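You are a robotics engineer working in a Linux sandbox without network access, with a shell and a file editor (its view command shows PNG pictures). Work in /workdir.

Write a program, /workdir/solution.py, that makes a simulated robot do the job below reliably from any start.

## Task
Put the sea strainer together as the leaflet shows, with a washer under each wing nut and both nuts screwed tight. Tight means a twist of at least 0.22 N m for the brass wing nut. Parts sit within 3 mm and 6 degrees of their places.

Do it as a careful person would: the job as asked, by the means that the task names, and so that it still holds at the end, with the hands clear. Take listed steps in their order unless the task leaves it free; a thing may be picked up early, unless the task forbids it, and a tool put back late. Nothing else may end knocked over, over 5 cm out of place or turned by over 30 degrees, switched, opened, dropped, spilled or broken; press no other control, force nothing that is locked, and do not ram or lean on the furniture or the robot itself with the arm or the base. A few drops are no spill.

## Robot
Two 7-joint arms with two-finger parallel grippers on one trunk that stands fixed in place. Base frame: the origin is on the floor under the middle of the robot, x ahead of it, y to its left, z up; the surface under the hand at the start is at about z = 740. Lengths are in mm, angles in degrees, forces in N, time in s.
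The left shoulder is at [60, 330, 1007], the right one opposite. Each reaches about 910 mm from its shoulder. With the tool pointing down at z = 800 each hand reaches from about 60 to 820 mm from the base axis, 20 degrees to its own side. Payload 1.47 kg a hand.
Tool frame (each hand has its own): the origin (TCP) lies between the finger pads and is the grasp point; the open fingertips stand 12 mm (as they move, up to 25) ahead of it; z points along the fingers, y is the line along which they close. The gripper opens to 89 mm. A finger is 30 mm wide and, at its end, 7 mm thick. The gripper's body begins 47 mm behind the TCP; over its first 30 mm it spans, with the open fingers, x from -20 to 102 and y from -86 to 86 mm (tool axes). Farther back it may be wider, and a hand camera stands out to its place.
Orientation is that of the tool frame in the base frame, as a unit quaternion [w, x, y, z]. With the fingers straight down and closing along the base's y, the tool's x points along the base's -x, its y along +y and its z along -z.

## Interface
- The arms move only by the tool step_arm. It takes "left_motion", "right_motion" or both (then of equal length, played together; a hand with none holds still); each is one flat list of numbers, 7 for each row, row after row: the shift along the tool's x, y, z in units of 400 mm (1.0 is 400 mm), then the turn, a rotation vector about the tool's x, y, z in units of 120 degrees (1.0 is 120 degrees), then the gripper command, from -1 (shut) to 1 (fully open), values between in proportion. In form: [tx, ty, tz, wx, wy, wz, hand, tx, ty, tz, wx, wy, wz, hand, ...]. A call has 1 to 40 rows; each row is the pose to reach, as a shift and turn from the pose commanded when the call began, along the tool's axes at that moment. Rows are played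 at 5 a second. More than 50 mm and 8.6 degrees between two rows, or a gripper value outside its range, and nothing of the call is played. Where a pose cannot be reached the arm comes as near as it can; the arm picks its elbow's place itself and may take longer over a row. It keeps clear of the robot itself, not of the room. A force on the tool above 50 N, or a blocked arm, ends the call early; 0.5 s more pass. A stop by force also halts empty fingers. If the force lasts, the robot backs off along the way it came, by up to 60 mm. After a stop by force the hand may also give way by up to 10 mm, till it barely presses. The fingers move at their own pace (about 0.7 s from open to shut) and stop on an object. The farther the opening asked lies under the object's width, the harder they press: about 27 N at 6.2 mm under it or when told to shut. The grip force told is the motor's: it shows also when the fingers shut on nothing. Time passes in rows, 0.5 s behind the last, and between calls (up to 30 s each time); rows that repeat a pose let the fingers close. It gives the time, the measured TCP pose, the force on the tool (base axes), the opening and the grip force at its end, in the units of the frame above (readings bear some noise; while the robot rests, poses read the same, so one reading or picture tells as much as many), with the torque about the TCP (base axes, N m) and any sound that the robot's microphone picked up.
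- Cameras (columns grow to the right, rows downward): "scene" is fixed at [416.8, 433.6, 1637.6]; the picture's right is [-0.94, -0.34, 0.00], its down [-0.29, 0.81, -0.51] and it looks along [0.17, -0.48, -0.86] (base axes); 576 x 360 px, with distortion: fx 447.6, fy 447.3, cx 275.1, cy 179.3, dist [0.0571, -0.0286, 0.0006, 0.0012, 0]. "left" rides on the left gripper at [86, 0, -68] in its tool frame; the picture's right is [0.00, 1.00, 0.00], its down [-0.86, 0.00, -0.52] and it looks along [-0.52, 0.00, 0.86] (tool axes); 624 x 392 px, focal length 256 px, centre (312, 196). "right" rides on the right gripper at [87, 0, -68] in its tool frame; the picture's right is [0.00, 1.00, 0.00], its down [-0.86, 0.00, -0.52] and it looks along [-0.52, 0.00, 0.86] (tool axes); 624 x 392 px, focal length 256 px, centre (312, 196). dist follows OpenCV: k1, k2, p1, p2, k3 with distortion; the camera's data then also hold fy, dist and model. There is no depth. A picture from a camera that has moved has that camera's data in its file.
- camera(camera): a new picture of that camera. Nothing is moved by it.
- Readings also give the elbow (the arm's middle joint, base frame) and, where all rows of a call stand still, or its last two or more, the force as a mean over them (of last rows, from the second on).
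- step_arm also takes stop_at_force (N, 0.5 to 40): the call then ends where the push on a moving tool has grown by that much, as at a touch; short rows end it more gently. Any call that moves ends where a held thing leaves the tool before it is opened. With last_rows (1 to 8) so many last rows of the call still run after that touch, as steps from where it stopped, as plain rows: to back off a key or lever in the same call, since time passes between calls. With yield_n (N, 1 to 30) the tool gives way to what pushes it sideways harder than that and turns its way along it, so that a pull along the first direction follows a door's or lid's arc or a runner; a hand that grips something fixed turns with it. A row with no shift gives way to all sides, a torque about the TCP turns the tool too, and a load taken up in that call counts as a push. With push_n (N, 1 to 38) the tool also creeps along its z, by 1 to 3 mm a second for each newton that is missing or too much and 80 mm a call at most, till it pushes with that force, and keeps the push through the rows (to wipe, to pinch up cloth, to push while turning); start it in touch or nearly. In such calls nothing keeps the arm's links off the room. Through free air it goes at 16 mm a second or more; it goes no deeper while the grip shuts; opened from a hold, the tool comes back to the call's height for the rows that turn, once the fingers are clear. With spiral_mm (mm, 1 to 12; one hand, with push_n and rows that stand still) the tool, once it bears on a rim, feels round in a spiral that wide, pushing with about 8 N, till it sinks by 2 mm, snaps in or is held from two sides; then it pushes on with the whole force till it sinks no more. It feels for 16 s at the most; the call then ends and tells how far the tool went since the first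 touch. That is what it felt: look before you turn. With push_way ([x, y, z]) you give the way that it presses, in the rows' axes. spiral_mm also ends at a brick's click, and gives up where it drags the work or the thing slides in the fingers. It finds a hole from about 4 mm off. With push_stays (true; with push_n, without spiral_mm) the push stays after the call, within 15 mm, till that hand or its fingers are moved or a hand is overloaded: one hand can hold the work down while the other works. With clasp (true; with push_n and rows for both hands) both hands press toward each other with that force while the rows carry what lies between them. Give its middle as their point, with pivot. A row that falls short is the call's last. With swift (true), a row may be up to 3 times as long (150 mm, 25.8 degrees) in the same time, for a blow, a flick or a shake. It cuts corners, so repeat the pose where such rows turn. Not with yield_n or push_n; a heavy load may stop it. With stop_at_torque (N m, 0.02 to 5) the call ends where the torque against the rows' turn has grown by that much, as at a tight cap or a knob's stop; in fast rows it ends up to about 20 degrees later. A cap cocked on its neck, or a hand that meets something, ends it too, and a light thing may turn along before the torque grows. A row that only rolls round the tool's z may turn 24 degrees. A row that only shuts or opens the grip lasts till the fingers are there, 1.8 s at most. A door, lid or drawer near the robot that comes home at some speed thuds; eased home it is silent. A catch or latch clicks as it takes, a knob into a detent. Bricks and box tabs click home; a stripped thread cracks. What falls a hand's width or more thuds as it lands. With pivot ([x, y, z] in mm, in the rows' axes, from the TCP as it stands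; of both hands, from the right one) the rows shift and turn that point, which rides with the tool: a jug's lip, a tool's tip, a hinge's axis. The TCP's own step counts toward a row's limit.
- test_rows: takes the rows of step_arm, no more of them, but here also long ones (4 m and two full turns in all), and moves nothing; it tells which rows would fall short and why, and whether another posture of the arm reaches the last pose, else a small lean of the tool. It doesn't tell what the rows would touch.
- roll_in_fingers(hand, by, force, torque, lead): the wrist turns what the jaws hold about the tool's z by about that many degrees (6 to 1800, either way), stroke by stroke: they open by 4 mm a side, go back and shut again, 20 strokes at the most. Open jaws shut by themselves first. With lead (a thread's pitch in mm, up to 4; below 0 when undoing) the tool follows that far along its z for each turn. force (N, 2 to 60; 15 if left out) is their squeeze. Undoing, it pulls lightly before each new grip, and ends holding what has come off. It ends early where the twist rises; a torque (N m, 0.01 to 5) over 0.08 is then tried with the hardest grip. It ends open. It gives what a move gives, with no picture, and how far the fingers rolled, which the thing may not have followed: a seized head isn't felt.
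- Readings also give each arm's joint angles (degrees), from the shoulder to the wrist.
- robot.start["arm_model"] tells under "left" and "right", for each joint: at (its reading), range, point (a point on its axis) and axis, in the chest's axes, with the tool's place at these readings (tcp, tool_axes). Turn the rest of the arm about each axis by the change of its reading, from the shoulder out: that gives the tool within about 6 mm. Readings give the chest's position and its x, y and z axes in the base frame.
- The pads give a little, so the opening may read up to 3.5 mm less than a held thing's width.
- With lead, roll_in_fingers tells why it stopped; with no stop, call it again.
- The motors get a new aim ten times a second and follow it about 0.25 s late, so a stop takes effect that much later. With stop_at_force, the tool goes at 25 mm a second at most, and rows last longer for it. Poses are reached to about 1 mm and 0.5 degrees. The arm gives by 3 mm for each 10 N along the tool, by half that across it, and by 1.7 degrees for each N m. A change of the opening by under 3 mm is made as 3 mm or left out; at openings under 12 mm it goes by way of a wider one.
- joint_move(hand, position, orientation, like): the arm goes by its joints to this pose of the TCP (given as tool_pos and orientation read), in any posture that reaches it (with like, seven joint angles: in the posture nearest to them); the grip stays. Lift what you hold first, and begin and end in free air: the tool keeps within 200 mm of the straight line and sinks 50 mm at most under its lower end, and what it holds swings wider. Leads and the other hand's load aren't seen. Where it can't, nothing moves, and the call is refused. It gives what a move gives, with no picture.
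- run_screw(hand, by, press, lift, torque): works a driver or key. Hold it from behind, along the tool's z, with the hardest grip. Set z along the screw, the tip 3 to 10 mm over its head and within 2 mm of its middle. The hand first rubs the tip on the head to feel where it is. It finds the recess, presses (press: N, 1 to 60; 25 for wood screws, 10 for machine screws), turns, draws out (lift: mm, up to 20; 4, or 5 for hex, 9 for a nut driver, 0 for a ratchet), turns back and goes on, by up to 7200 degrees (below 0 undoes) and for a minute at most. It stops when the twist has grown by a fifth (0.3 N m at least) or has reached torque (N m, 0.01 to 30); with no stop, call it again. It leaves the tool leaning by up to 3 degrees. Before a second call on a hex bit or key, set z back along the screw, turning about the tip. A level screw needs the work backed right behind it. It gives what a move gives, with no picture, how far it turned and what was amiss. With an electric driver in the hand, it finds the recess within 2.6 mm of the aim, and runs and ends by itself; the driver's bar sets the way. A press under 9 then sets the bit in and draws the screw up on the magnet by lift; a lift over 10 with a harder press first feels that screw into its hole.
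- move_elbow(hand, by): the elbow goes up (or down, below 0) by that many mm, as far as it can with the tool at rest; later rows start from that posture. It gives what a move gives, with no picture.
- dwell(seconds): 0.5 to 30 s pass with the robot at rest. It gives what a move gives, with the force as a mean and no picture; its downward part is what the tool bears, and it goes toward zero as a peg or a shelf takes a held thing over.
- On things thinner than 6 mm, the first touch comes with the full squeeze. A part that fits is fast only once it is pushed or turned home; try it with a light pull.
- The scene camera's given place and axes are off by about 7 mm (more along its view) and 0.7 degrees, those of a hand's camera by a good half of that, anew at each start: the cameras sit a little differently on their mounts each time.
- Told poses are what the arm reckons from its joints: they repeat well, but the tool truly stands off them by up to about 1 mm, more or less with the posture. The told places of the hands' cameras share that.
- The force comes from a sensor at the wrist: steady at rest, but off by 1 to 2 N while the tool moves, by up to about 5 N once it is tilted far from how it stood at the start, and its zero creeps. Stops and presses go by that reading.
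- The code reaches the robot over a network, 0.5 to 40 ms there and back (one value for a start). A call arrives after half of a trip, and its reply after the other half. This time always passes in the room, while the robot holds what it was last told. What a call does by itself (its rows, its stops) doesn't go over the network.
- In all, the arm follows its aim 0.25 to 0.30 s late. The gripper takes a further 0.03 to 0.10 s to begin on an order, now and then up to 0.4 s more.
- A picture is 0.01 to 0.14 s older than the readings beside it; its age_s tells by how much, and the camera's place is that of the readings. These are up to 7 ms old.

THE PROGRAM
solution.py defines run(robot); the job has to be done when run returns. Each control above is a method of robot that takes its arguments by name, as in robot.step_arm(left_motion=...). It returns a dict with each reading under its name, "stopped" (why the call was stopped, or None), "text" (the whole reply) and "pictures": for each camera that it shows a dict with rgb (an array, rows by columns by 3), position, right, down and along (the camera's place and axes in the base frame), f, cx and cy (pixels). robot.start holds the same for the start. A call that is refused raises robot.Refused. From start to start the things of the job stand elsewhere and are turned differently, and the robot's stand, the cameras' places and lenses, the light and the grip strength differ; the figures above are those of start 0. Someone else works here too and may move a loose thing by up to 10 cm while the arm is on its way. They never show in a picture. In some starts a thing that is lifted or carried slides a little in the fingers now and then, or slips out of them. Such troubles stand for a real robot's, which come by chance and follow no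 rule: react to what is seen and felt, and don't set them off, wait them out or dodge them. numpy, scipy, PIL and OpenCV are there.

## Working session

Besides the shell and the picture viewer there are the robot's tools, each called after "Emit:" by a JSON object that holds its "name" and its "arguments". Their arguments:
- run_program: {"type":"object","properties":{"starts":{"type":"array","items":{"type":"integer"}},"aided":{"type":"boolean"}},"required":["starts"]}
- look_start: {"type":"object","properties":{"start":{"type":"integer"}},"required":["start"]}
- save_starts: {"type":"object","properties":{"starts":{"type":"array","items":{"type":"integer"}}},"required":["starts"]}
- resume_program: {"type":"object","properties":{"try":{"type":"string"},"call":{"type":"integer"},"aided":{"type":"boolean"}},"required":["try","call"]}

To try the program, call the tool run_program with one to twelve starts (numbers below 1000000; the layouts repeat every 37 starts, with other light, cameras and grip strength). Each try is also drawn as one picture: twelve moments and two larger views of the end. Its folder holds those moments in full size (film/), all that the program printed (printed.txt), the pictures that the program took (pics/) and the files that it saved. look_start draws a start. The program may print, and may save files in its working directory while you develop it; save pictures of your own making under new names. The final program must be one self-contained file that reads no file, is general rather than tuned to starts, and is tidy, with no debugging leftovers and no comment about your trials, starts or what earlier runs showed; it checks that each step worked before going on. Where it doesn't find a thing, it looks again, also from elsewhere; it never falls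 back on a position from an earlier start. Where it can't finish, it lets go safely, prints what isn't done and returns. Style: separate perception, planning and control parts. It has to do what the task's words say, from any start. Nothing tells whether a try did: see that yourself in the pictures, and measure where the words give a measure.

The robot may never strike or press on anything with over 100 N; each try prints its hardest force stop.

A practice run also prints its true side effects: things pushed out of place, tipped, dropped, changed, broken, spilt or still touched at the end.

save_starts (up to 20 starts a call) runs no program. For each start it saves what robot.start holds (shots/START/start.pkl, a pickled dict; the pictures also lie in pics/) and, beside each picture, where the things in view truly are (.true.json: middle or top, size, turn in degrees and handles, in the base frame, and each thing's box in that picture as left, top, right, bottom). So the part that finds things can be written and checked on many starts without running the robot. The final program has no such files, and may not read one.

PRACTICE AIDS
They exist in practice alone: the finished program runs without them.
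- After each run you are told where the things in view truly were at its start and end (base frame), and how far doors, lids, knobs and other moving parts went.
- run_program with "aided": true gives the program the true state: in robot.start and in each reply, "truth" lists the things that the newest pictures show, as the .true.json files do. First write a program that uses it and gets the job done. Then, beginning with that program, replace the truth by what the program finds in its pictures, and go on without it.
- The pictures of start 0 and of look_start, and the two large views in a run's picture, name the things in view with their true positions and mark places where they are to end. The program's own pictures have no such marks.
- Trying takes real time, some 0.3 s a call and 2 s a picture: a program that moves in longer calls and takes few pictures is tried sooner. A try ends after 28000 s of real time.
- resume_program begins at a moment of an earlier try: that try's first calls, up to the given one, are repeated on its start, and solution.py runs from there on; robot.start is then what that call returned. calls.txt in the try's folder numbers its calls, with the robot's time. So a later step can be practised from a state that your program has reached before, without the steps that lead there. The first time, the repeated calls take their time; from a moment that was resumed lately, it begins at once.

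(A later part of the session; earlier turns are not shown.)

View /workdir/start0/pics/000_scene.png

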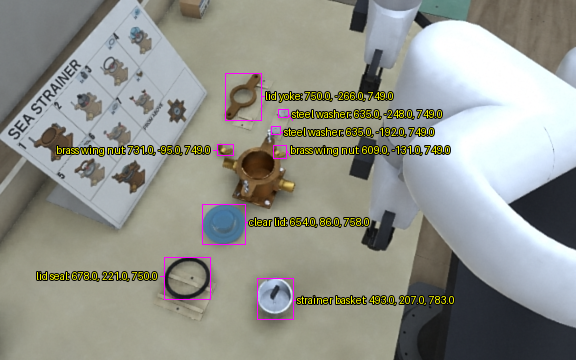

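```bash
cd /workdir; ls; ls dev; cat dev/ut.py; cat dev/show.py; cat dev/ed.py; nproc; ls tries 2>/dev/null | tail
```

```text
build.py
crop.py
dev
mont.py
pics
runs
shots
solution.py
src
start0
v
ba.py
ctl.py
dims.py
dims2.py
e1.py
e10.py
e11.py
e2.py
e3.py
e4.py
e5.py
e6.py
e7.py
e8.py
e9.py
ed.py
g0.py
g1.py
g2.py
hook.py
lay.py
show.py
sol.py
stats.py
t1.py
ut.py
x1.py
xlib.py
import sys,pickle,json,glob,time,os; sys.path[:0]=['/workdir/dev']
from sol import *
np.set_printoptions(precision=1,suppress=True,linewidth=200)
KIND={'strainer basket':'basket','lid seal':'seal','clear lid':'lid','lid yoke':'yoke','steel washer':'washer','brass wing nut':'nut'}
def toolpose(st,h):
    q=st[h+'_orientation'];return pose(Rotation.from_quat([q[1],q[2],q[3],q[0]]).as_matrix(),st[h+'_tool_pos'])
def draw(view,models,scale=1.5,txt=None):
    im=cv2.resize(view.rgb[...,::-1].astype(np.uint8),None,fx=scale,fy=scale,interpolation=cv2.INTER_CUBIC)
    lab=paint(view,models,(-.5+.5/scale,)*2,np.array(im.shape[1::-1]),scale)
    e=(lab!=np.roll(lab,1,0))|(lab!=np.roll(lab,1,1));im[e]=(0,0,255)
    f=cv2.resize(view.fingers.astype(np.uint8),im.shape[1::-1]);im[(f!=np.roll(f,1,0))|(f!=np.roll(f,1,1))]=(0,255,0)
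    if txt: cv2.putText(im,txt,(4,16),0,.55,(255,0,255),2)
    return im
def sheet(ims,cols,out='/workdir/v/m.png'):
    ims=list(ims)
    while len(ims)%cols: ims.append(ims[0]*0)
    cv2.imwrite(out,np.vstack([np.hstack(ims[i:i+cols]) for i in range(0,len(ims),cols)]))
def mid(k,P): return apply(P,SHAPES[k].middle)
def rundir(tag): return sorted(glob.glob(f'/workdir/runs/{tag}*'))[-1]
def loadview(run,n,cam=None):
    d=pickle.load(open(f'{rundir(run)}/w{n:03d}.pkl','rb'))
    if cam is None:
        cam=Camera();cam.correction=d['corr'];cam.calibrated=d['cal'];cam.table_colour=d['tint']
    v=View(d['pic'],cam,d['tool'],d['gap']);v.d=d;v.n=n;return v
def terr(kind,P,truth):
    T=[t for t in truth if KIND.get(t['name'])==kind];m=mid(kind,P);s=f'{m} tl{tilt(P):.0f}'
    if not T: return s
    t=min(T,key=lambda t:norm(m-t['centre']));yaw=bearing(P[:3,0])+(90 if kind in('yoke','basket') else 0)
    return s+f" | err{m-t['centre']} tl{t['tilt']}"+(f" dyaw{wrap(yaw-t['yaw'],180):.1f}" if kind in('yoke','basket','nut') else '')
def rebuild(run,n,first=0):
    w=World();cams={}
    last=loadview(run,n)
    for i in range(n,first-1,-1):
        d=pickle.load(open(f'{rundir(run)}/w{i:03d}.pkl','rb'))
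        if d['hand'] not in cams:
            c=Camera();c.correction=d['corr'];c.calibrated=d['cal'];c.table_colour=d['tint'];cams[d['hand']]=c
        v=loadview(run,i,cams[d['hand']])
        if i<10 or not d['load']: w.ground.carve(v,d['models'] if i>9 else loadview(run,10).d['before'])
    M=last.d['models'];w.body=M[0][1];free=list(w.parts)
    for k,P in M[1:]:
        p=next(p for p in free if p.kind==k);free.remove(p);p.put(P)
    return w
def mapim(w,sp=None):
    sp=sp or Space(w);h=sp.heights
    im=cv2.applyColorMap(np.clip(h/275*255,0,255).astype(np.uint8),cv2.COLORMAP_JET)
    sm=cv2.resize(w.ground.smooth.astype(np.uint8),None,fx=2,fy=2,interpolation=0)>0
    im[(h==0)&sm]=(200,200,200);low=cv2.resize(w.ground.height,None,fx=2,fy=2,interpolation=0);im[(h==0)&(low>0)]=(0,120,0)
    return cv2.resize(im[::-1,::-1],None,fx=2,fy=2,interpolation=0)
# show.py run cols scale n... ; suffix r = raw, z = zoom on the middle
from ut import *
run,cols,sc=sys.argv[1],int(sys.argv[2]),float(sys.argv[3]);ims=[]
for a in sys.argv[4:]:
    n=int(a.rstrip('rzb'));v=loadview(run,n);M=[] if 'r' in a else v.d['before' if 'b' in a else 'models']
    if 'z' in a:
        im=draw(v,M,2*sc);h,w=im.shape[:2];im=im[int(h*.27):,w//4:][:int(392*sc),:int(624*sc)].copy();cv2.putText(im,a,(4,16),0,.55,(255,0,255),2)
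    else: im=draw(v,M,sc,f"{a} {v.d['hand']} c{v.d['call']}")[:int(392*sc),:int(624*sc)]
    ims.append(im)
sheet(ims,cols)
def sub(p,a,b):
    p='/workdir/'+p;s=open(p).read();assert s.count(a)==1,(p,s.count(a),a);open(p,'w').write(s.replace(a,b))
def between(p,a,b,new):
    p='/workdir/'+p;s=open(p).read();i=s.index(a);j=s.index(b,i) if b else len(s);open(p,'w').write(s[:i]+new+s[j:])
2
```

```bash
cd /workdir; cat dev/x1.py; ls runs | tail -12; d=$(ls -d runs/* | tail -1); cat $d/printed.txt | head -60
```

```text
def run(robot):
    np.set_printoptions(precision=1,suppress=True,linewidth=200)
    arms={h:Arm(robot,h,Camera()) for h in HANDS}
    def show(a,tag,r=None):
        if r: a.readings=r;a.aim=a.tool
        print(tag,a.hand,a.readings['clock'],a.tool[:3,3],a._reading('joint angles'),a._reading('elbow'),a.readings.get('stopped'),a.readings['text'].split('\n')[-1][:200])
    def jm(a,T,like):
        q=Rotation.from_matrix(T[:3,:3]).as_quat()
        try: show(a,'jm',robot.joint_move(hand=a.hand,position=[float(x) for x in T[:3,3]],orientation=[float(x) for x in (q[3],*q[:3])],like=like))
        except robot.Refused as e: print('refused',e)
    for a in arms.values(): show(a,'start')
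    r=arms['right'];l=arms['left']
    show(r,'elbow',robot.move_elbow(hand='right',by=150))
    show(r,'elbow',robot.move_elbow(hand='right',by=150))
    spot=(300.0,430.0,1070.0)
    jm(l,tool_pose('left',spot,180),[-22,-45,0,135,0,90,0])
    jm(l,tool_pose('left',(550,130,1070),100),[22,10,0,90,0,80,-80])
    jm(l,tool_pose('left',spot,180),[-22,-45,0,135,0,90,0])
    T=tool_pose('right',(300,-430,1070),roll_of('right',r.tool))
    r.follow([[shift(z=120)@r.aim],[T]]);show(r,'parked')
    T=tool_pose('right',(570,0,950),roll_of('right',r.tool))
    r.follow([[T]]);show(r,'back')
    show(r,'elbow',robot.move_elbow(hand='right',by=150))
016_start7
017_start7
018_start7
019_start7
020_start7
021_start7
022_start7
023_start2
023_start32
023_start8
024_start8
025_start32
start left 31.4 [ 298.9  429.7 1070.8] [ 118.3   49.4 -156.1  135.2   17.9   91.6   77.6] [ -11.9  150.9 1233.9] None chest axes: [[1.0, 0.0, 0.0], [0.0, 1.0, 0.0], [0.0, 0.0, 1.0]]
start right 31.4 [570.2   9.5 942.8] [ 70.4  40.6 -54.2  79.9  33.1  75.9  96.7] [ 172.  -143.1 1208.8] None chest axes: [[1.0, 0.0, 0.0], [0.0, 1.0, 0.0], [0.0, 0.0, 1.0]]
elbow right 32.7 [570.4   9.6 942.9] [ 51.5  31.2 -24.3  81.2  13.2  70.4 107.4] [ 197.2 -192.8 1232.9] None chest axes: [[1.0, 0.0, 0.0], [0.0, 1.0, 0.0], [0.0, 0.0, 1.0]]
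elbow right 33.6 [570.5   9.6 942.9] [ 51.5  31.2 -24.4  81.1  13.3  70.5 107.3] [ 197.2 -192.8 1232.9] None chest axes: [[1.0, 0.0, 0.0], [0.0, 1.0, 0.0], [0.0, 0.0, 1.0]]
jm left 38.1 [ 300.1  430.2 1070.2] [-24.6 -42.9   1.3 135.9   0.8  87.3  -1.2] [ -86.   261.9 1256.9] None chest axes: [[1.0, 0.0, 0.0], [0.0, 1.0, 0.0], [0.0, 0.0, 1.0]]
refused it found no way there; nothing moved
jm left 38.8 [ 300.1  430.3 1070.3] [-24.5 -42.9   1.3 135.9   0.8  87.3  -1.2] [ -86.   261.9 1256.9] None chest axes: [[1.0, 0.0, 0.0], [0.0, 1.0, 0.0], [0.0, 0.0, 1.0]]
parked right 42.5 [ 298.9 -430.3 1070.5] [ 28.1 -53.9 -29.8 134.5 -23.7  94.9 144.9] [-113.  -452.  1217.1] None chest axes: [[1.0, -0.0001, 0.0], [0.0001, 1.0, 0.0], [0.0, 0.0, 1.0]]
back right 45.5 [571.9  -0.1 949.4] [ 52.9  30.7 -27.1  81.5  14.   71.3 106.6] [ 193.  -193.2 1235. ] None chest axes: [[1.0, 0.0001, 0.0], [-0.0001, 1.0, 0.0], [0.0, 0.0, 1.0]]
elbow right 46.7 [570.9  -0.3 949.1] [ 34.3  28.1  -1.9  82.    0.8  70.1 114.3] [ 212.8 -228.  1241. ] None chest axes: [[1.0, 0.0, 0.0], [0.0, 1.0, 0.0], [0.0, 0.0, 1.0]]
```

```bash
cd /workdir; cat runs/023_start8/printed.txt | cut -c1-200 | head -230
```

```text
[28] body [570.6 -90.3 740. ] 0.09 [(array([3.5, 2.7, 5.2]), [-0.0, 0.08, 0.05]), (array([ 0.1, -0.8, -0.3]), [-0.13, -0.02, 0.29])]
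[28]    yoke 0.91 [ 706.6 -235.2  749.1] tl10 | err[ 1.6 -0.2 -0.9] tl10 dyaw-0.1
[28]    lid 0.95 [716.7 -70.2 742.4] tl180 | err[  0.7  -0.2 -15.6] tl0
[28]    basket 0.81 [730.2  71.3 781. ] tl1 | err[ 1.2  1.3 -2. ] tl0 dyaw-6.4
[28]    seal 0.86 [620.5 152.  744.9] tl7 | err[ 0.5  1.  -3.1] tl7
[28]    nut 0.85 [ 490.  -293.1  749.2] tl89 | err[ 1.  -0.1  0.2] tl90 dyaw-0.7
[28]    nut 0.87 [ 438.8 -170.   748.8] tl90 | err[ 0.8 -1.  -0.2] tl90 dyaw0.5
[28]    washer 0.88 [ 584.9 -241.2  749.3] tl1 | err[ 0.9 -0.2  0.3] tl0
[28]    washer 0.87 [ 586.  -298.   750.1] tl1 | err[1.  0.  1.1] tl0
[28] == install ('basket',) clock 31.9 real 40 cpu 15
[35] take v11 right [729.2  69.4 835.9] hd-104 ln35 seats c41 sc0.90 [729.4  71.1 782.2] tl0 | err[ 0.4  1.1 -0.8] tl0 dyaw-0.2
[38]   closed 8.1 28.2 z 835.8 F [-0.1  0.1  0.1]
[40]   held v12 0.99/0.3 slid [-1.  -0.1 -0.8] [ 0.2 -0.7  0.7] [730.1  71.1 799.7] tl1 | err[ 0.1  0.1 -1.3] tl0 dyaw-0.8
[43]   held v13 0.98/0.3 slid [ 0.1  0.2 -0.1] [-0.  -0.1 -0.6] [571.4 -89.9 910.9] tl1 | err[ 0.4  0.1 -1.1] tl1 dyaw0.5
[46]   insert True [570.2 -92.2 850. ] hd-90 ln36 off [-0.6 -0.2  0. ] F [-0.5  0.7  0.4] gap 8.1
[46]   let_go [569.6 -92.4 850. ] hd-90 ln36 gap 8.1 F [-0.5  0.7  0.4]
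[50]   on_seat v14 0.83/1.0 [-0.9  3.9 -3.8] [569.4 -88.4 792.7] tl3 | err[-0.6  2.6 -4.3] tl0 dyaw-0.1
[53]   on_seat v15 0.88/1.0 [-0.4 -0.7 -0.4] [570.  -90.1 796. ] tl1 | err[ 0.   0.9 -1. ] tl0 dyaw0.1
[53] == install ('seal',) clock 83.3 real 72 cpu 17
[61] take v17 left [610.5 187.6 773.4] hd-165 ln7 seats c1 sc0.88 [620.7 151.4 746.2] tl7 | err[ 0.7  0.4 -1.8] tl7
[64]   closed 10.4 28.0 z 774.3 F [-1.1 -1.5  2.6]
[66]   held v18 0.92/0.8 slid [-0.   0.3 -1.2] [-1.2 -0.9 -2.6] [620.7 151.4 764.3] tl5 | err[ 0.7  0.4 -1.7] tl6
[69]   held v19 0.87/0.8 slid [-0.4 -0.1 -0.2] [ 0.1  0.3 -2.4] [570.2 -90.3 869.5] tl0 | err[ 0.2 -0.3 -1.5] tl1
[71]   held v20 0.88/0.8 slid [-0.  -0.2 -0.1] [ 0.2 -0.  -2.5] [571.4 -89.4 869.5] tl0 | err[ 0.4 -0.4 -0.5] tl0
[73]   held v21 0.89/0.8 slid [ 0.2 -0.   0.3] [-0.1  0.1 -0.1] [570.5 -90.1 868.4] tl0 | err[ 0.5 -0.1 -0.6] tl1
[76]   insert True [585.8 -53.2 849.1] hd157 ln1 off [ 0.7 -0.7  0.1] F [ 0.2 -0.2  0.5] gap 10.4
[76]   let_go [586.5 -53.9 849.2] hd158 ln1 gap 10.4 F [ 0.2 -0.2  0.5]
[80]   on_seat v22 0.89/0.8 [ 0.9 -0.1 -0.7] [571.7 -90.6 821.1] tl0 | err[ 0.7 -0.6 -0.9] tl0
[83]   on_seat v23 0.87/0.8 [ 1.4 -0.1 -0.5] [571.4 -90.4 821.1] tl0 | err[ 0.4 -0.4 -0.9] tl0
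[83] == install ('lid',) clock 114.9 real 98 cpu 18
[92] take v25 right [719.1 -71.7 780.5] hd-30 ln16 seats c10 sc0.96 [716.6 -70.4 757.6] tl0 | err[ 0.6 -0.4 -0.4] tl0
[95]   closed 49.7 27.6 z 780.3 F [-0.4  0.4 -0.3]
[97]   held v26 0.99/0.9 slid [-0.1  0.  -0.1] [0.3 0.1 1.3] [716.3 -70.5 773.8] tl0 | err[ 0.3 -0.5 -0.2] tl0
[100]   held v27 0.97/0.9 slid [-0.2 -0.4  0. ] [ 0.3 -0.1  1. ] [571.  -91.3 883.8] tl0 | err[ 1.  -0.3 -0.2] tl0
[103]   insert True [573.6 -91.4 856.9] hd-27 ln16 off [-0.5  0.5  0.8] F [-0.4 -0.1  0.3] gap 49.7
[103]   let_go [573.1 -90.9 857.7] hd-27 ln16 gap 49.7 F [-0.4 -0.1  0.3]
[107]   on_seat v28 0.98/1.0 [-0.6  0.8  0.2] [570.2 -89.5 834.8] tl0 | err[ 0.2 -0.5 -0.2] tl0
[107] == install ('yoke',) clock 148.0 real 120 cpu 20
[113] take v30 right [ 708.6 -236.   769.9] hd-117 ln33 seats c32 sc0.94 [ 706.1 -234.4  749.5] tl10 | err[ 1.1  0.6 -0.5] tl10 dyaw-0.3
[116]   closed 69.9 27.8 z 769.9 F [ 0.2 -0.3  0.1]
[118]   held v31 0.98/0.7 slid [ 0.3 -0.3  1. ] [-0.8 -0.  -0.5] [ 706.6 -234.3  765.8] tl9 | err[ 0.6  0.7 -1.2] tl9 dyaw-0.6
[121]   held v32 0.98/0.8 slid [-0.1  0.2 -0.2] [-0.1  0.1  0. ] [570.7 -89.9 870.8] tl0 | err[ 0.7  0.1 -1.2] tl0 dyaw0.0
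[124]   insert True [570.4 -91.2 856.4] hd-90 ln35 off [-0.6  0.  -0.8] F [-0.4  0.  -2. ] gap 69.9
[124]   let_go [569.8 -91.2 855.6] hd-90 ln35 gap 69.9 F [-0.4  0.  -2. ]
[128]   on_seat v33 0.92/0.8 [-0.5  0.2 -1.4] [569.9 -89.6 833.7] tl1 | err[ 0.9  0.4 -1.3] tl0 dyaw-0.0
[128] == install ('washer', 1) clock 174.1 real 138 cpu 21
[134] take v35 right [ 583.6 -298.2  768. ] hd180 ln2 seats c0 sc0.91 [ 584.2 -298.3  747.3] tl2 | err[-0.8 -0.3 -1.7] tl0
[137]   closed 24.1 28.0 z 768.4 F [0.1 0.3 1.6]
[139]   held v36 0.94/0.9 slid [-0.  -0.2  0.1] [ 0.4 -2.   1.5] [ 583.7 -298.6  762.5] tl1 | err[-0.3  0.4 -1.5] tl2
[142]   held v37 0.90/0.9 slid [-1.3  0.3  0.1] [0.5 0.4 0.7] [570.7 -23.6 867.2] tl1 | err[ 0.7 -2.6 -1.8] tl2
[146]     the right tool went since the first touch: [-0.7, -0.8, -14.5] / STOP stopped in row 5 (right hand): it sank and bears again, or is held from two sides; the commanded pose is now the measure
[146]   insert True [569.7 -21.8 868.3] hd-88 ln2 off [-0.3 -0.8 -4.1] F [ 0.3 -0.1  0.5] gap 24.1
[146]   let_go [569.4 -22.6 864.2] hd-88 ln1 gap 24.1 F [ 0.3 -0.1  0.5]
[150]   on_seat v38 0.98/0.8 [-0.6  0.2 -0.7] [570.  -22.5 839.3] tl1 | err[ 1.  -0.5 -0.7] tl0
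[150] == install ('washer', -1) clock 199.5 real 158 cpu 23
[156] take v40 right [ 583.4 -240.2  769.5] hd180 ln3 seats c25 sc0.94 [ 584.4 -240.7  748.9] tl3 | err[ 0.4  0.3 -0.1] tl0
[159]   closed 24.1 27.9 z 769.6 F [ 0.  -0.3 -0.1]
[161]   held v41 0.93/0.9 slid [ 0.  -0.1  0.2] [ 0.3 -1.9 -0.1] [ 584.5 -241.4  764.9] tl1 | err[ 0.5  0.6 -0.1] tl0
[164]   held v42 0.88/0.9 slid [-1.6  0.1  0.3] [0.2 1.3 1. ] [ 570.9 -159.4  866.9] tl1 | err[-0.1 -1.4 -0.1] tl2
[168]     the right tool went since the first touch: [-0.4, -1.9, -0.9]
[168]   insert True [ 570.3 -157.3  868.3] hd-89 ln1 off [-0.7 -1.9 -5.5] F [-2.1  3.1  4.9] gap 24.1
[168]   let_go [ 569.6 -159.2  862.8] hd-88 ln3 gap 24.1 F [-2.1  3.1  4.9]
[172]   on_seat v43 0.95/0.8 [-0.3 -0.4 -0.1] [ 570.4 -158.9  839.9] tl2 | err[ 0.4  0.1 -0.1] tl0
[172] == install ('nut', 1) clock 241.2 real 210 cpu 25
[178] take v45 right [ 497.7 -290.8  768.5] hd-167 ln35 DETOUR c101 sc0.91 [ 489.2 -292.7  748.8] tl89 | err[ 0.2  0.3 -0.2] tl90 dyaw-0.3
[181]   closed 39.3 28.2 z 768.4 F [-0.7 -0.7 -0.5]
[183]   held v46 0.89/0.9 slid [-0.1 -0.2  0.3] [ 0.  -0.4 -0.2] [ 487.9 -292.4  764.2] tl89 | err[-1.1 -0.4 -0.8] tl90 dyaw-0.1
[186]   let_go [ 522.9 -404.5  766.5] hd-120 ln55 gap 39.3 F [-0.2  0.2  0.5]
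[194] take v48 right [ 532.7 -387.6  766.7] hd150 ln2 seats c0 sc0.91 [ 532.3 -387.3  749.7] tl2 | err[ 0.3  0.7 -1.3] tl0 dyaw-0.0
[197]   closed 17.9 28.2 z 766.3 F [-0.5 -0.2 -0.5]
[199]   held v49 0.98/0.8 slid [-0.2 -0.4  0.2] [-0. -0.  0.] [ 532.  -386.6  766.4] tl2 | err[-0.   0.4 -1.6] tl0 dyaw0.0
[203]   held v50 0.91/0.8 slid [-0.8  0.3 -0.2] [ 0.1 -2.9 -0.4] [572.7 -23.1 877.6] tl3 | err[ 0.7 -0.1 -1.4] tl2 dyaw1.1
[205]   held v51 0.94/0.8 slid [ 0.5  0.3 -0.2] [0.2 2.9 0.6] [570.6 -22.4 878.7] tl3 | err[ 0.6 -0.4 -1.3] tl4 dyaw-0.3
[207]   held v52 0.96/0.8 slid [ 0.  -0.1 -0.2] [ 0.1 -0.1 -0.2] [571.  -22.8 877.5] tl0 | err[ 1.  -0.8 -0.5] tl2 dyaw0.2
[210]   insert True [570.1 -22.2 874.2] hd-60 ln0 off [-0.1 -0.2  0.7] F [-0.3  0.1 -0.1] gap 17.9
[211]   let_go [569.7 -22.7 873.9] hd100 ln1 gap 17.9 F [ 0.4 -0.7  3.5]
[215]   on_seat v53 0.89/0.9 [0.  0.2 5.6] [570.6 -21.8 857.7] tl1 | err[ 0.6  0.2 -1.3] tl0 dyaw-0.0
[215] == screw (1, 1.2, 0.14) clock 295.6 real 249 cpu 28
[219]   on_seat v54 0.79/0.9 [0.  0.4 6.5] [570.7 -22.5 858.4] tl0 | err[ 0.7 -0.5 -0.6] tl0 dyaw-0.3
[223]   on_seat v55 0.86/0.9 [0.1 0.2 6. ] [570.7 -22.7 857.9] tl0 | err[ 0.7 -0.7 -1.1] tl0 dyaw-0.0
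[228]   on_seat v56 0.89/0.9 [-0.   0.4  4.9] [570.6 -21.6 857.2] tl0 | err[ 0.6  0.4 -0.8] tl0 dyaw-0.4
[235]   on_seat v57 0.90/0.9 [0.  0.3 4.2] [570.7 -22.1 856.4] tl0 | err[ 0.7 -0.1 -0.6] tl0 dyaw0.0
[242]   on_seat v58 0.89/0.9 [0.1 0.2 3.8] [570.7 -21.9 856.1] tl0 | err[ 0.7  0.1 -0.9] tl0 dyaw0.7
[249]   on_seat v59 0.90/0.9 [0.2 0.4 3. ] [570.8 -22.1 855.2] tl0 | err[ 0.8 -0.1 -0.8] tl0 dyaw-0.4
[256]   on_seat v60 0.86/0.9 [0.  0.5 2.2] [570.7 -22.  854.5] tl0 | err[ 0.7  0.  -1.5] tl0 dyaw-0.6
[263]   on_seat v61 0.86/0.9 [-0.1  0.4  1.7] [570.6 -22.1 853.9] tl0 | err[ 0.6 -0.1 -1.1] tl0 dyaw-0.9
[270]   on_seat v62 0.87/0.9 [0.  0.3 1.1] [570.7 -21.9 853.4] tl0 | err[ 0.7  0.1 -0.6] tl0 dyaw0.3
[271] == install ('nut', -1) clock 369.8 real 291 cpu 29
[279] take v64 left [ 442.7 -167.9  768.4] hd21 ln25 DETOUR c122 sc0.93 [ 437.7 -169.8  748.4] tl90 | err[-0.3 -0.8 -0.6] tl90 dyaw1.0
[282]   closed 39.3 27.8 z 768.3 F [ 0.1 -0.1  0.3]
[284]   held v65 0.94/0.9 slid [ 0.1  0.6 -0. ] [-0.2  0.3  0.8] [ 438.1 -169.3  764.9] tl90 | err[ 0.1  0.7 -0.1] tl90 dyaw-0.0
[288]   let_go [386.9  -7.3 768.8] hd-180 ln34 gap 39.3 F [0.4 0.  0.7]
[299] take v67 right [380.5  -7.4 766.8] hd-91 ln2 seats c0 sc0.89 [380.5  -8.  749.8] tl2 | err[ 0.5 -1.  -1.2] tl0 dyaw0.3
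[302]   closed 17.9 28.2 z 765.9 F [-2.1 -0.5  3.6]
[304]   held v68 0.99/0.8 slid [-0.1  0.1  0. ] [0.1 0.2 0.5] [381.3  -8.7 767.2] tl2 | err[ 0.3 -0.7 -1.8] tl0 dyaw-0.1
[307]   held v69 0.96/0.8 slid [-0.7 -0.2  0.3] [ 0.  -1.   0.7] [ 571.  -158.9  878.1] tl1 | err[ 1.  -0.9 -1.9] tl2 dyaw-0.8
[310]   insert True [ 570.  -157.9  874.3] hd-59 ln1 off [ 0.5 -0.7 -0.1] F [-0.4  0.   0.1] gap 17.9
[311]   let_go [ 570.1 -158.3  873.3] hd101 ln1 gap 17.9 F [-1.9 -1.6  3.7]
[315]   on_seat v70 0.85/0.9 [-0.2  0.1  6.3] [ 570.7 -157.6  858.1] tl1 | err[ 0.7  0.4 -0.9] tl0 dyaw0.2
[315] == screw (-1, 1.2, 0.14) clock 432.1 real 329 cpu 31
[319]   on_seat v71 0.88/0.9 [0.2 0.1 6.1] [ 570.2 -158.6  858. ] tl0 | err[ 0.2 -0.6 -1. ] tl0 dyaw0.4
[323]   on_seat v72 0.92/0.9 [0.1 0.  5.9] [ 570.3 -158.5  858. ] tl1 | err[ 0.3 -0.5 -1. ] tl0 dyaw-0.0
[328]   on_seat v73 0.87/0.9 [-0.1  0.1  5.5] [ 570.7 -157.8  857.3] tl0 | err[ 0.7  0.2 -0.7] tl0 dyaw0.8
[335]   on_seat v74 0.84/0.9 [-0.4  0.3  4.5] [ 570.5 -157.7  856.3] tl1 | err[ 0.5  0.3 -0.7] tl0 dyaw0.6
[342]   on_seat v75 0.85/0.9 [-0.2  0.2  4. ] [ 570.4 -157.9  855.9] tl1 | err[ 0.4  0.1 -1.1] tl0 dyaw0.3
[349]   on_seat v76 0.85/0.9 [-0.3  0.2  3.6] [ 570.6 -158.1  855.4] tl1 | err[ 0.6 -0.1 -0.6] tl0 dyaw0.6
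[356]   on_seat v77 0.86/0.9 [-0.3  0.1  2.9] [ 570.6 -158.1  854.7] tl1 | err[ 0.6 -0.1 -1.3] tl0 dyaw0.1
[363]   on_seat v78 0.82/0.9 [-0.3  0.3  2. ] [ 570.4 -158.   853.8] tl1 | err[ 0.4 -0.  -1.2] tl0 dyaw-0.4
[370]   on_seat v79 0.83/0.9 [-0.4  0.3  1.6] [ 570.6 -158.   853.4] tl1 | err[ 0.6  0.  -0.6] tl0 dyaw1.0
[377]   on_seat v80 0.82/0.9 [-0.4  0.2  1.1] [ 570.3 -157.7  853. ] tl0 | err[ 0.3  0.3 -1. ] tl0 dyaw0.9
[378] == screw (1, -5.0, 0.14, 1) clock 517.4 real 372 cpu 32
[382]   on_seat v81 0.85/0.9 [-0.1  0.   1.4] [570.5 -22.6 853.3] tl1 | err[ 0.5 -0.6 -0.7] tl0 dyaw0.3
[386]   on_seat v82 0.87/0.9 [0.1 0.2 1.5] [570.5 -23.  853.5] tl0 | err[ 0.5 -1.  -0.5] tl0 dyaw-0.2
[393]   on_seat v83 0.86/0.9 [0.1 0.3 0.5] [570.6 -22.2 852.8] tl1 | err[ 0.6 -0.2 -1.2] tl0 dyaw-0.3
[394] == screw (-1, -5.0, 0.14, 1) clock 542.7 real 388 cpu 32
[398]   on_seat v84 0.89/0.9 [-0.1 -0.1  0.7] [ 570.5 -158.9  852.8] tl1 | err[ 0.5 -0.9 -1.2] tl0 dyaw0.2
[402]   on_seat v85 0.89/0.9 [-0.1 -0.1  0.7] [ 570.5 -158.7  852.9] tl1 | err[ 0.5 -0.7 -1.1] tl0 dyaw0.2
[409]   on_seat v86 0.84/0.9 [-0.2  0.3  0.2] [ 570.3 -157.8  852. ] tl1 | err[ 0.3  0.2 -1. ] tl0 dyaw-0.6
[410] == screw (1, -5.0, 0.14, 1) clock 568.4 real 403 cpu 33
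[414]   on_seat v87 0.86/0.9 [-0.  -0.1  0.4] [570.6 -22.8 852.4] tl1 | err[ 0.6 -0.8 -1.6] tl0 dyaw0.3
[418]   on_seat v88 0.82/0.9 [-0.3 -0.   0.6] [570.5 -23.  852.7] tl0 | err[ 0.5 -1.  -1.3] tl0 dyaw0.2
[425]   on_seat v89 0.88/0.9 [-0.2  0.3  0.1] [570.6 -21.7 852.4] tl0 | err[ 0.6  0.3 -0.6] tl0 dyaw0.0
[426] == screw (1, -5.0, 0.14, 1) clock 593.7 real 417 cpu 33
[430]   on_seat v90 0.86/0.9 [-0.2 -0.   0.3] [570.5 -22.9 852.3] tl0 | err[ 0.5 -0.9 -0.7] tl0 dyaw0.8
[434]   on_seat v91 0.85/0.9 [-0.1 -0.1  0.2] [570.5 -23.1 852.3] tl0 | err[ 0.5 -1.1 -0.7] tl0 dyaw0.1
[441]   on_seat v92 0.85/0.8 [-0.   0.4 -0.7] [570.6 -22.  851.6] tl1 | err[ 0.6  0.  -0.4] tl0 dyaw-0.1
[442] == screw (-1, -5.0, 0.14, 1) clock 619.0 real 433 cpu 33
[446]   on_seat v93 0.88/0.9 [-0.2 -0.   0.2] [ 570.2 -158.7  852.3] tl1 | err[ 0.2 -0.7 -0.7] tl0 dyaw0.7
[450]   on_seat v94 0.89/0.9 [-0.2 -0.2  0.2] [ 570.4 -158.9  852.4] tl0 | err[ 0.4 -0.9 -0.6] tl0 dyaw-0.6
[457]   on_seat v95 0.84/0.8 [-0.3  0.2 -0.4] [ 570.7 -157.9  851.5] tl0 | err[ 0.7  0.1 -0.5] tl0 dyaw1.6
[458] == screw (-1, -5.0, 0.14, 1) clock 644.4 real 449 cpu 34
[462]   on_seat v96 0.92/0.8 [-0.1 -0.2 -0.6] [ 570.2 -158.6  851.5] tl1 | err[ 0.2 -0.6 -0.5] tl0 dyaw0.5
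[466]   on_seat v97 0.88/0.8 [-0.3 -0.1 -0.6] [ 570.4 -159.   851.6] tl1 | err[ 0.4 -1.  -0.4] tl0 dyaw-0.5
[473]   on_seat v98 0.85/0.8 [-0.1  0.3 -0.9] [ 570.4 -157.9  850.9] tl0 | err[ 0.4  0.1 -1.1] tl0 dyaw0.3
[474] == screw (1, -5.0, 0.14, 1) clock 669.8 real 474 cpu 34
[478]   on_seat v99 0.81/0.8 [ 0.1  0.1 -0.9] [570.4 -22.8 851.1] tl1 | err[ 0.4 -0.8 -0.9] tl0 dyaw0.7
[482]   on_seat v100 0.82/0.8 [ 0.  -0.1 -0.6] [570.2 -22.9 851.5] tl1 | err[ 0.2 -0.9 -0.5] tl0 dyaw1.0
[487]     STOP stopped in row 3 (right hand): the held thing left the tool; the commanded pose is now the measured one
[490]   on_seat v101 0.92/0.8 [-0.2  0.3 -1.3] [570.8 -21.9 850.9] tl0 | err[ 0.8  0.1 -1.1] tl0 dyaw-0.2
[491] == screw (-1, -5.0, 0.14, 1) clock 698.5 real 504 cpu 34
[495]   on_seat v102 0.89/0.8 [-0.1 -0.2 -1.5] [ 570.4 -158.8  850.5] tl0 | err[ 0.4 -0.8 -1.5] tl0 dyaw-0.5
[499]   on_seat v103 0.89/0.8 [-0.4 -0.2 -1.6] [ 570.3 -158.9  850.6] tl1 | err[ 0.3 -0.9 -1.4] tl0 dyaw-0.2
[502]     STOP stopped in row 3 (right hand): the held thing left the tool; the commanded pose is now the measured one
[504]   stroke stop 0.110 of 0.14 roll 108
[507]   on_seat v104 0.85/0.8 [-0.2 -0.1 -1.4] [570.4 -22.8 850.6] tl0 | err[ 0.4 -0.8 -1.4] tl0 dyaw0.9
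tight 3.0 -0.010 12.7 0.0 [-0.6  0.1  0.1]
tight 6.0 -0.010 12.7 0.0 [-0.8  0.   0.1]
tight 9.0 -0.010 12.7 0.0 [-0.6  0.  -0.3]
tight 12.0 0.000 12.7 0.1 [-0.8  0.  -0.2]
tight 15.0 -0.010 12.7 0.1 [-0.7 -0.2 -0.3]
tight 18.0 0.060 14.0 2.8 [ 0.   0.5 -0.1]
tight 21.0 0.270 12.0 9.4 [-0.5 -0.5 -0.4]
tight 24.0 0.270 12.0 9.4 [-0.3 -0.3  0.1]
tight 27.0 0.300 12.0 9.9 [-0.4 -0.2  0.2]
tight 30.0 0.300 12.0 10.0 [-0.4  0.2  0. ]
tight 33.0 0.300 12.0 9.7 [-0.7 -0.1 -0.2]
tight 36.0 0.330 12.7 11.0 [-0.3 -0.1  0.4]
[524]     STOP stopped in row 3 (right hand): the held thing left the tool; the commanded pose is now the measured one
[529]   on_seat v105 0.88/0.8 [ 0.  -0.1 -1.2] [ 570.3 -158.6  850.8] tl1 | err[ 0.3 -0.6 -1.2] tl0 dyaw0.2
tight 3.0 -0.010 12.7 0.1 [-0.8  0.   0.1]
tight 6.0 0.000 12.7 0.0 [-0.7 -0.1 -0.2]
tight 9.0 0.000 12.7 0.1 [-0.4  0.   0.2]
tight 12.0 0.020 12.7 0.2 [-1.1 -0.2 -0.2]
tight 15.0 0.040 13.3 1.2 [-3.1 -0.8  0.6]
tight 18.0 -0.010 15.2 0.1 [-0.5 -0.2  0. ]
tight 21.0 0.330 12.7 11.3 [-2.9  0.2  0. ]
[541]     STOP stopped in row 3 (right hand): the held thing left the tool; the commanded pose is now the measured one
[546]   on_seat v106 0.87/0.8 [-0.3  0.  -1.5] [570.  -22.9 850.4] tl1 | err[-0.  -0.9 -1.6] tl0 dyaw-0.2
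tight 3.0 0.010 13.3 0.0 [-0.4 -0.1  0. ]
tight 6.0 0.000 13.3 0.0 [-0.3 -0.1  0.2]
tight 9.0 0.000 13.3 0.1 [-0.5  0.2  0.2]
tight 12.0 0.000 13.3 0.1 [-0.7  0.1 -0.1]
tight 15.0 0.010 13.3 0.5 [-0.2  0.  -0.3]
tight 18.0 0.010 12.3 0.1 [-0.5  0.3  0. ]
tight 21.0 0.010 12.3 0.0 [-0.8  0.6  0.6]
tight 24.0 0.010 12.3 0.0 [-0.7  0.2  0.2]
tight 27.0 0.060 13.7 2.3 [-0.7  0.2  0.1]
tight 30.0 0.190 8.1 28.1 [-0.3  0.1 -0.1]
[561]     STOP stopped in row 2 (right hand): the held thing left the tool; the commanded pose is now the measured one
tight 33.0 0.000 13.3 0.0 [-0.6 -0.2 -0.1]
tight 36.0 0.000 13.3 0.0 [-0.3 -0.1  0.2]
tight 39.0 0.020 13.3 0.4 [-0.4  0.7  0.1]
tight 42.0 0.010 13.3 0.1 [-0.3  0.2  0. ]
tight 45.0 0.000 13.3 0.0 [-0.7  0.2  0.2]
tight 48.0 0.020 13.3 0.0 [-0.5  0.5  0.1]
tight 51.0 0.020 13.7 0.5 [-0.7  0.6 -0.1]
tight 54.0 0.470 14.8 15.2 [ 0.3  0.9 -0.1]
[570]     STOP stopped in row 3 (right hand): the held thing left the tool; the commanded pose is now the measured one
[575]   on_seat v107 0.90/0.8 [-0.1 -0.3 -1.3] [ 570.6 -159.   850.7] tl0 | err[ 0.6 -1.  -1.3] tl0 dyaw0.3
tight 3.0 0.000 12.7 0.1 [-0.5 -0.2 -0.3]
tight 6.0 0.000 12.7 0.1 [-0.8 -0.1  0.1]
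tight 9.0 0.000 12.7 0.0 [-0.7  0.1 -0.1]
tight 12.0 0.000 12.7 0.3 [-0.6 -0.3  0.3]
tight 15.0 0.020 13.3 0.6 [-1.9  0.   0.2]
tight 18.0 0.320 8.1 28.3 [-3.1  1.1  0.1]
[586]     STOP stopped in row 2 (right hand): the held thing left the tool; the commanded pose is now the measured one
tight 21.0 0.010 13.3 0.0 [-0.4  0.2 -0.1]
tight 24.0 0.010 13.7 0.2 [-0.6  0.4  0. ]
tight 27.0 0.030 13.7 0.3 [-1.1  0.3  0.2]
tight 30.0 0.470 14.4 15.3 [-2.8  0.3  0.3]
[591]     STOP stopped in row 3 (right hand): the held thing left the tool; the commanded pose is now the measured one
The strainer is put together and both nuts are tight.
[595] == end clock 806.5 real 583 cpu 35
```

```bash
cd /workdir; grep -h -B3 -A3 -E "slipped|left the tool" runs/021_start7/printed.txt | cut -c1-190 | head -60; echo ------; grep -l -E "slipped" runs/*/printed.txt; for f in $(grep -l -E "slipped" runs/*/printed.txt); do echo $f; grep -E "slipped" $f | sort | uniq -c; done; tail -30 dev/e11.py
```

```text
[308] take v69 right [ 498.9 -151.1  768.4] hd133 ln25 DETOUR c102 sc0.88 [ 495.2 -147.2  747.3] tl90 | err[-0.8  1.8 -1.7] tl90 dyaw-0.5
[311]   closed 39.0 27.9 z 768.3 F [-0.6 -0.6  2.4]
[313]   held v70 0.93/0.9 slid [-1.  -0.4 -0.4] [ 0.   0.1 -0.3] [ 494.6 -146.4  764.2] tl90 | err[-1.4  2.6 -0.8] tl90 dyaw-0.1
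[315]     STOP stopped in row 8 (right hand): the held thing left the tool; the commanded pose is now the measured one
Trying again: the nut slipped out of the fingers.
[315]   lost nut v70 [460.6 -60.  774.5]
[326] take v73 right [509.9 -82.7 768.4] hd-147 ln25 DETOUR c201 sc0.89 [504.  -86.6 748.6] tl89 | err[-0.   1.4 -0.4] tl90 dyaw-0.3
[329]   closed 38.7 27.8 z 768.3 F [-0.1 -0.2 -0.4]
[331]   held v74 0.94/0.9 slid [-0.3 -0.1 -0. ] [ 0.2 -1.3 -1.2] [503.8 -85.9 764.4] tl90 | err[ 0.8  1.1 -0.6] tl90 dyaw0.3
[333]     STOP stopped in row 9 (right hand): the held thing left the tool; the commanded pose is now the measured one
Trying again: the nut slipped out of the fingers.
[333]   lost nut v74 [440.9  74.3 772.5]
[346] take v77 left [434.5 -11.  768.5] hd52 ln35 DETOUR c133 sc0.90 [439.4  -4.7 746. ] tl120 | err[-0.6  0.3 -2. ] tl121 dyaw-0.7
[349]   closed 39.0 28.3 z 770.0 F [-0.4 -0.6 -0.3]
--
[354]   let_go [399.7 -89.1 766. ] hd120 ln58 gap 39.0 F [ 0.   0.1 -0.1]
[362] take v80 left [ 409.2 -107.5  766. ] hd31 ln2 seats c3 sc0.93 [ 409.8 -107.2  749.1] tl2 | err[-0.2 -0.2 -1.9] tl0 dyaw-0.6
[365]   closed 17.9 28.0 z 765.8 F [-0.7  0.   1.6]
[366]     STOP stopped in row 3 (left hand): the held thing left the tool; the commanded pose is now the measured one
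Trying again: the nut slipped out of the fingers.
[366]   lost nut v80 [ 410.3 -108.2  767. ]
[368]     left hand would fall short: row 1 (row 1: joint 6 at its end (1 is at the shoulder); short by 7.0 mm and 0.0 degrees; another posture of the arm reaches the last pose)
[377] take v83 left [ 408.1 -108.4  766.7] hd31 ln3 seats c33 sc0.87 [ 409.  -107.9  749.7] tl3 | err[-1.  -0.9 -1.3] tl0 dyaw0.1
------
runs/020_start7/printed.txt
runs/021_start7/printed.txt
runs/020_start7/printed.txt
      1 Trying again: the seal slipped out of the fingers.
runs/021_start7/printed.txt
      3 Trying again: the nut slipped out of the fingers.
def run(robot):
    x=Z(robot);V=lambda *a:np.array(a,float);h='right'
    def w():
        T=[t for t in robot.camera(camera=h)['truth'] if 'washer' in t['name']];t=min(T,key=lambda t:t['centre'][0]);return V(*t['centre'])
    def grip(gap):
        x.g[h]=gap/44.5-1;x.last=robot.step_arm(right_motion=[0,0,0,0,0,0,x.g[h]])
    x.g[h]=36/44.5-1;c=w()
    for press,gap in [(p,g) for k in range(2) for p in (1,2.5,5,7) for g in (23.9,23.6,23.2,22.5)]:
        R=Rz(-180)@DOWN;p=c*[1,1,0]+[0,0,765]
        x.path(h,[(p+[0,0,8],R)],gap=28,quiet=True);x.path(h,[(p-[0,0,8],R)],step=2,stop_at_force=3,quiet=True)
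        x.path(h,[(x.pose(h)[0]-[0,0,press],R)],quiet=True)
        grip(gap);a=x.last;x.path(h,[(p+[0,0,2],R)],step=1,quiet=True);x.path(h,[(p+[0,0,20],R)],step=5,quiet=True);c=w()
        print(press,gap,'|',a[h+'_finger_gap'],a[h+'_grip_force'],a[h+'_force'],a[h+'_tool_pos'][2],'|',x.last[h+'_finger_gap'],x.last[h+'_grip_force'],c,'HELD' if c[2]>745 else '')
        if c[2]>745: x.path(h,[(p-[0,0,8],R)],step=3,stop_at_force=3,quiet=True)
        grip(30)
```

```bash
cd /workdir; sed -n '/install (.washer., 1)/,$p' runs/023_start32/printed.txt | cut -c1-190 | head -40; echo; grep -E "take|Trying|lost|closed|let_go" runs/023_start2/printed.txt | cut -c1-190 | tail -22 | head -22; for i in 015 016 017 018 019 020 022; do echo == $i; head -c 600 runs/${i}_*/printed.txt; done
```

```text
[141] == install ('washer', 1) clock 175.1 real 137 cpu 22
[147] take v37 right [ 584.3 -198.5  770. ] hd-180 ln3 seats c1 sc0.94 [ 585.4 -198.8  749.4] tl3 | err[ 0.4 -0.8  0.4] tl0
[150]   closed 23.9 27.7 z 770.3 F [0.  0.1 0.1]
[152]   held v38 0.90/0.9 slid [0.2 0.5 0. ] [-0.2 -2.5  0.1] [ 586.  -199.2  765.7] tl1 | err[ 1.  -1.2  0.7] tl1
[153]     right hand would fall short: row 12, 13 (row 12: joint 1 at its end (1 is at the shoulder); short by 12.0 mm and 4.0 degrees; another posture of the arm reaches the last pose)
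[156]   let_go [432.  -65.8 765.7] hd100 ln3 gap 23.7 F [0.3 0.3 0.4]
[164] take v40 right [432.1 -65.9 765.6] hd105 ln1 seats c0 sc0.95 [432.3 -66.4 740.5] tl1 | err[ 0.3 -0.4 -0.5] tl0
[167]   closed 0.0 21.8 z 766.2 F [-0.8 -0.2  4.8]
Trying again: the fingers did not close on the washer.
[175] take v42 right [444.9 -61.4 765.7] hd135 ln2 seats c0 sc0.97 [445.4 -61.9 741.4] tl2 | err[0.4 0.1 0.4] tl0
[178]   closed 0.0 22.1 z 766.3 F [-0.8 -0.2  4. ]
Trying again: the fingers did not close on the washer.
[186] take v44 right [440.9 -64.1 766. ] hd165 ln3 seats c0 sc0.94 [441.9 -64.4 739.8] tl3 | err[-0.1 -0.4 -1.2] tl0
[189]   closed 0.0 21.7 z 766.7 F [-0.6  0.1  3.6]
Trying again: the fingers did not close on the washer.
[197] take v46 right [442.4 -69.6 765.8] hd-120 ln2 seats c0 sc0.96 [442.8 -69.  740.1] tl2 | err[-0.2 -1.  -0.9] tl0
[200]   closed 0.0 21.7 z 766.4 F [-0.5 -0.5  3.7]
Trying again: the fingers did not close on the washer.
[208] take v48 right [ 583.3 -143.8  769.3] hd180 ln2 seats c0 sc0.91 [ 582.9 -143.3  748.7] tl2 | err[-0.1 -0.3 -0.3] tl0
[211]   closed 23.9 27.9 z 769.9 F [0.2 0.2 0.1]
[213]   held v49 0.90/0.9 slid [-0.3  0.1  0.3] [-0.9  0.9 -1.4] [ 581.7 -143.6  763.8] tl1 | err[-0.3 -0.6 -1.2] tl3
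[214]     right hand would fall short: row 12, 13, 14 (row 12: joint 1 at its end (1 is at the shoulder); short by 13.0 mm and 5.0 degrees; another posture of the arm reaches the last pose)
[218]   let_go [430.2  12.9 765.8] hd0 ln2 gap 23.9 F [-0.4  0.2  1. ]
[226] take v51 right [432.5  11.5 765.3] hd0 ln0 seats c0 sc0.94 [432.5  11.5 739.7] tl0 | err[ 0.5 -0.5 -1.3] tl0
[229]   closed 0.0 22.3 z 766.2 F [0.2 0.5 3.7]
Trying again: the fingers did not close on the washer.
[237] take v53 right [435.4  -7.4 765.5] hd-30 ln1 seats c0 sc0.95 [435.7  -7.4 738.3] tl1 | err[ 1.7 -1.4 -2.7] tl180
[240]   closed 0.0 21.9 z 766.0 F [-0.7 -1.4  6.6]
Trying again: the fingers did not close on the washer.
[248] take v55 right [440.7   4.7 765.4] hd-30 ln1 seats c0 sc0.91 [440.5   4.8 740.6] tl1 | err[ 0.5 -0.2 -0.4] tl180
[251]   closed 0.0 21.9 z 766.2 F [-0.2 -0.4  3.9]
Trying again: the fingers did not close on the washer.
[259] take v57 right [433.6  -6.  765.5] hd-135 ln1 seats c0 sc0.94 [433.8  -5.9 739.9] tl1
[262]   closed 0.0 22.3 z 766.0 F [-0.3 -1.3  4.4]
Trying again: the fingers did not close on the washer.
[270] take v59 right [428.9  -0.3 766. ] hd-105 ln3 seats c0 sc0.95 [429.1   0.7 741.2] tl3 | err[ 0.1 -0.3  0.2] tl180
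[273]   closed 0.0 21.8 z 766.4 F [ 0.  -0.4  6.6]
Trying again: the fingers did not close on the washer.
[281] take v61 right [435.2  -1.3 765.6] hd-75 ln1 seats c0 sc0.94 [435.   -1.  738.8] tl1 | err[ 1.  -2.  -2.2] tl180
[284]   closed 0.0 21.7 z 766.1 F [ 0.3 -1.   3.9]

Trying again: no hand got a good way to the nut.
Trying again: no hand got a good way to the nut.
Trying again: no hand got a good way to the nut.
Trying again: no hand got a good way to the nut.
Trying again: no hand got a good way to the nut.
Trying again: no hand got a good way to the nut.
Trying again: no hand got a good way to the nut.
Trying again: no hand got a good way to the nut.
Trying again: no hand got a good way to the nut.
Trying again: no hand got a good way to the nut.
Trying again: no hand got a good way to the nut.
Trying again: no hand got a good way to the nut.
Trying again: no hand got a good way to the nut.
Trying again: no hand got a good way to the nut.
Trying again: no hand got a good way to the nut.
Trying again: no hand got a good way to the nut.
Trying again: no hand got a good way to the nut.
Trying again: no hand got a good way to the nut.
Trying again: no hand got a good way to the nut.
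Trying again: no hand got a good way to the nut.
Trying again: no hand got a good way to the nut.
Trying again: no hand got a good way to the nut.
== 015
{'stopped': None, 'text': 'right hand would fall short: row 2, 3, 4 (row 2: the arm is stretched; short by 188.0 mm and 0.0 degrees; another posture of the arm reaches the last pose)', 'right hand would fall short': 'row 2, 3, 4 (row 2: the arm is stretched; short by 188.0 mm and 0.0 degrees; another posture of the arm reaches the last pose)', 'truth': [{'name': 'strainer basket', 'centre': [414.0, -11.0, 783.0], 'size': [67.0, 67.0, 86.0], 'yaw': -134.0, 'tilt': 0, 'foot_top_z': [740.0, 826.0]}, {'name': 'lid seal', 'centre': [590.0, 312.0, 749.0], 'size': [92.0, 92.0, 5.0], 'yaw': -90.0, 'ti== 016
  grip 0 24.0 27.7 [0.3, 0.0, 0.2] [0.0, 0.04, 0.01] None []
right [ 440. -260.  760.] e [1.7 0.  5.6] [-0.    0.11 -0.  ] F [0.2, 0.2, 0.5] T [-0.01, 0.0, -0.01] gap 24.0 28.0 t 15.2 ["stopped in row 10 (right hand): the force on the tool changed by as much as was asked; the commanded pose now lies on the row's line, as far along as the tool got"]
  grip 36 35.5 0.0 [0.0, 0.1, 0.0] [-0.01, 0.01, 0.0] None []
===== 0 0 0 0
   washer [441.0, -260.0, 741.0] 0 [740.0, 742.0]
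right [ 441. -260.  757.] e [-1.8  0.4  8. ] [-0.    0.11 -0.  ] F [0.3, 0.1, 0.4] T [-0.01, 0.06, 0.01] gap 31.7 0.1 t 22.== 017
===== 0 0 1 23.6
   washer [441.0, -260.0, 741.0] 0 [740.0, 742.0]
right [ 440.4 -260.5  764.2] e [0.1 0.  1. ] [-0.    0.11 -0.  ] F [-1.1, 0.0, 3.2] T [0.01, 0.03, 0.0] gap 27.5 0.0 t 22.0 []
  grip 23.6 23.7 6.0 [-0.4, 0.5, 3.8] [-0.01, 0.04, 0.01] None []
right [ 441. -260.  773.] e [ 0.1  0.3 -0.1] [-0.    0.11 -0.  ] F [0.0, 0.3, -0.1] T [-0.03, 0.0, -0.01] gap 24.0 0.2 t 25.7 []
   washer [441.0, -261.0, 741.0] 0 [740.0, 742.0]
  grip 36 35.8 0.0 [0.1, 0.1, -0.1] [-0.02, 0.02, -0.01] None []
===== 0 0 1 23.2
   washer [441.0, -261.0, 741.0] 0 [740.0, 742.0]
right [ 440.7 -260.6  764.3] == 018
1 23.9 | 23.7 5.8 [-0.2, 0.4, 4.1] 765.6 | 23.7 0.2 [ 441. -261.  741.] 
1 23.6 | 23.0 6.1 [-0.6, 0.2, 4.9] 765.9 | 24.0 0.2 [ 441. -264.  741.] 
1 23.2 | 23.0 0.1 [0.0, 0.9, 2.0] 766.9 | 23.0 0.1 [ 441. -268.  741.] 
1 22.5 | 22.7 0.1 [0.1, -0.1, 0.1] 767.2 | 22.7 0.1 [ 441. -267.  741.] 
2.5 23.9 | 23.7 7.5 [-2.6, -0.2, 9.9] 765.3 | 24.3 0.0 [ 439. -268.  741.] 
2.5 23.6 | 23.7 8.2 [-1.8, -0.7, 9.3] 765.4 | 23.0 0.1 [ 438. -268.  741.] 
2.5 23.2 | 23.7 7.0 [-2.4, -0.5, 9.7] 765.2 | 23.7 0.0 [ 438. -268.  741.] 
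2.5 22.5 | 23.7 2.8 [-0.9, 0.2, 8.7] 765.4 | 22.4 0.1 [ 437. -268.  741.] 
5 23.9== 019
[28] body [569.7  10.1 740. ] -0.22 [(array([ 1.4,  0.8, -7.8]), [0.09, -0.12, 0.03]), (array([-1.1, -0. ,  1.8]), [0.22, -0.26, 0.18])]
[28]    yoke 0.84 [ 715.8 -204.2  742. ] tl6 | err[ 0.8 -1.2 -4. ] tl3 dyaw-0.1
[28]    lid 0.83 [500.1 171.8 755.8] tl1 | err[ 1.1  3.8 -2.2] tl0
[28]    basket 0.75 [412.2  -7.8 780.5] tl2 | err[-1.8  3.2 -2.5] tl0 dyaw-11.6
[28]    seal 0.75 [592.3 317.1 743.8] tl7 | err[ 2.3  5.1 -5.2] tl8
[28]    nut 0.83 [ 528.4 -311.4  748.4] tl80 | err[-0.6  2.6 -0.6] tl90 dyaw-4.9
[28]    nut 0.83 [ 495.2 -149.8  746.7] tl91 | err[-0.8 -0.8 -2.3] tl90 dyaw-1.4
[28]  == 020
[28] body [569.7  10.1 740. ] -0.05 [(array([ 0.8, -1.4, -7.9]), [-0.26, 0.0, -0.05]), (array([-2.2, -1.6,  1.6]), [-0.04, 0.11, 0.15])]
[28]    yoke 0.86 [ 717.7 -205.4  739.8] tl2 | err[ 2.7 -2.4 -6.2] tl3 dyaw-0.5
[28]    lid 0.93 [499.  170.5 756.5] tl1 | err[-0.   2.5 -1.5] tl0
[28]    basket 0.75 [415.  -10.3 783. ] tl0 | err[1.  0.7 0. ] tl0 dyaw-0.8
[28]    seal 0.84 [590.3 314.9 746. ] tl7 | err[ 0.3  2.9 -3. ] tl8
[28]    nut 0.70 [ 529.2 -311.   749.3] tl79 | err[0.2 3.  0.3] tl90 dyaw-7.3
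[28]    nut 0.84 [ 495.5 -148.6  748.6] tl89 | err[-0.5  0.4 -0.4] tl90 dyaw-1.3
[28]    washe== 022
left_tool_pos [407.7, -108.3, 783.3]
left_orientation [0.028, -0.267, 0.963, 0.009]
left_joint angles [68.4, 69.9, -46.0, 49.9, -138.6, -72.5, 65.5]
left_elbow [201.1, 75.8, 1073.0]
right_tool_pos [299.9, -429.8, 1070.3]
right_orientation [0.003, 0.999, -0.041, -0.001]
right_joint angles [55.7, -69.2, -37.3, 131.9, -36.9, 108.7, 31.9]
right_elbow [-60.1, -562.1, 1150.1]
left joints allow a turn about the tool's z of [250.0, -120.0]
```

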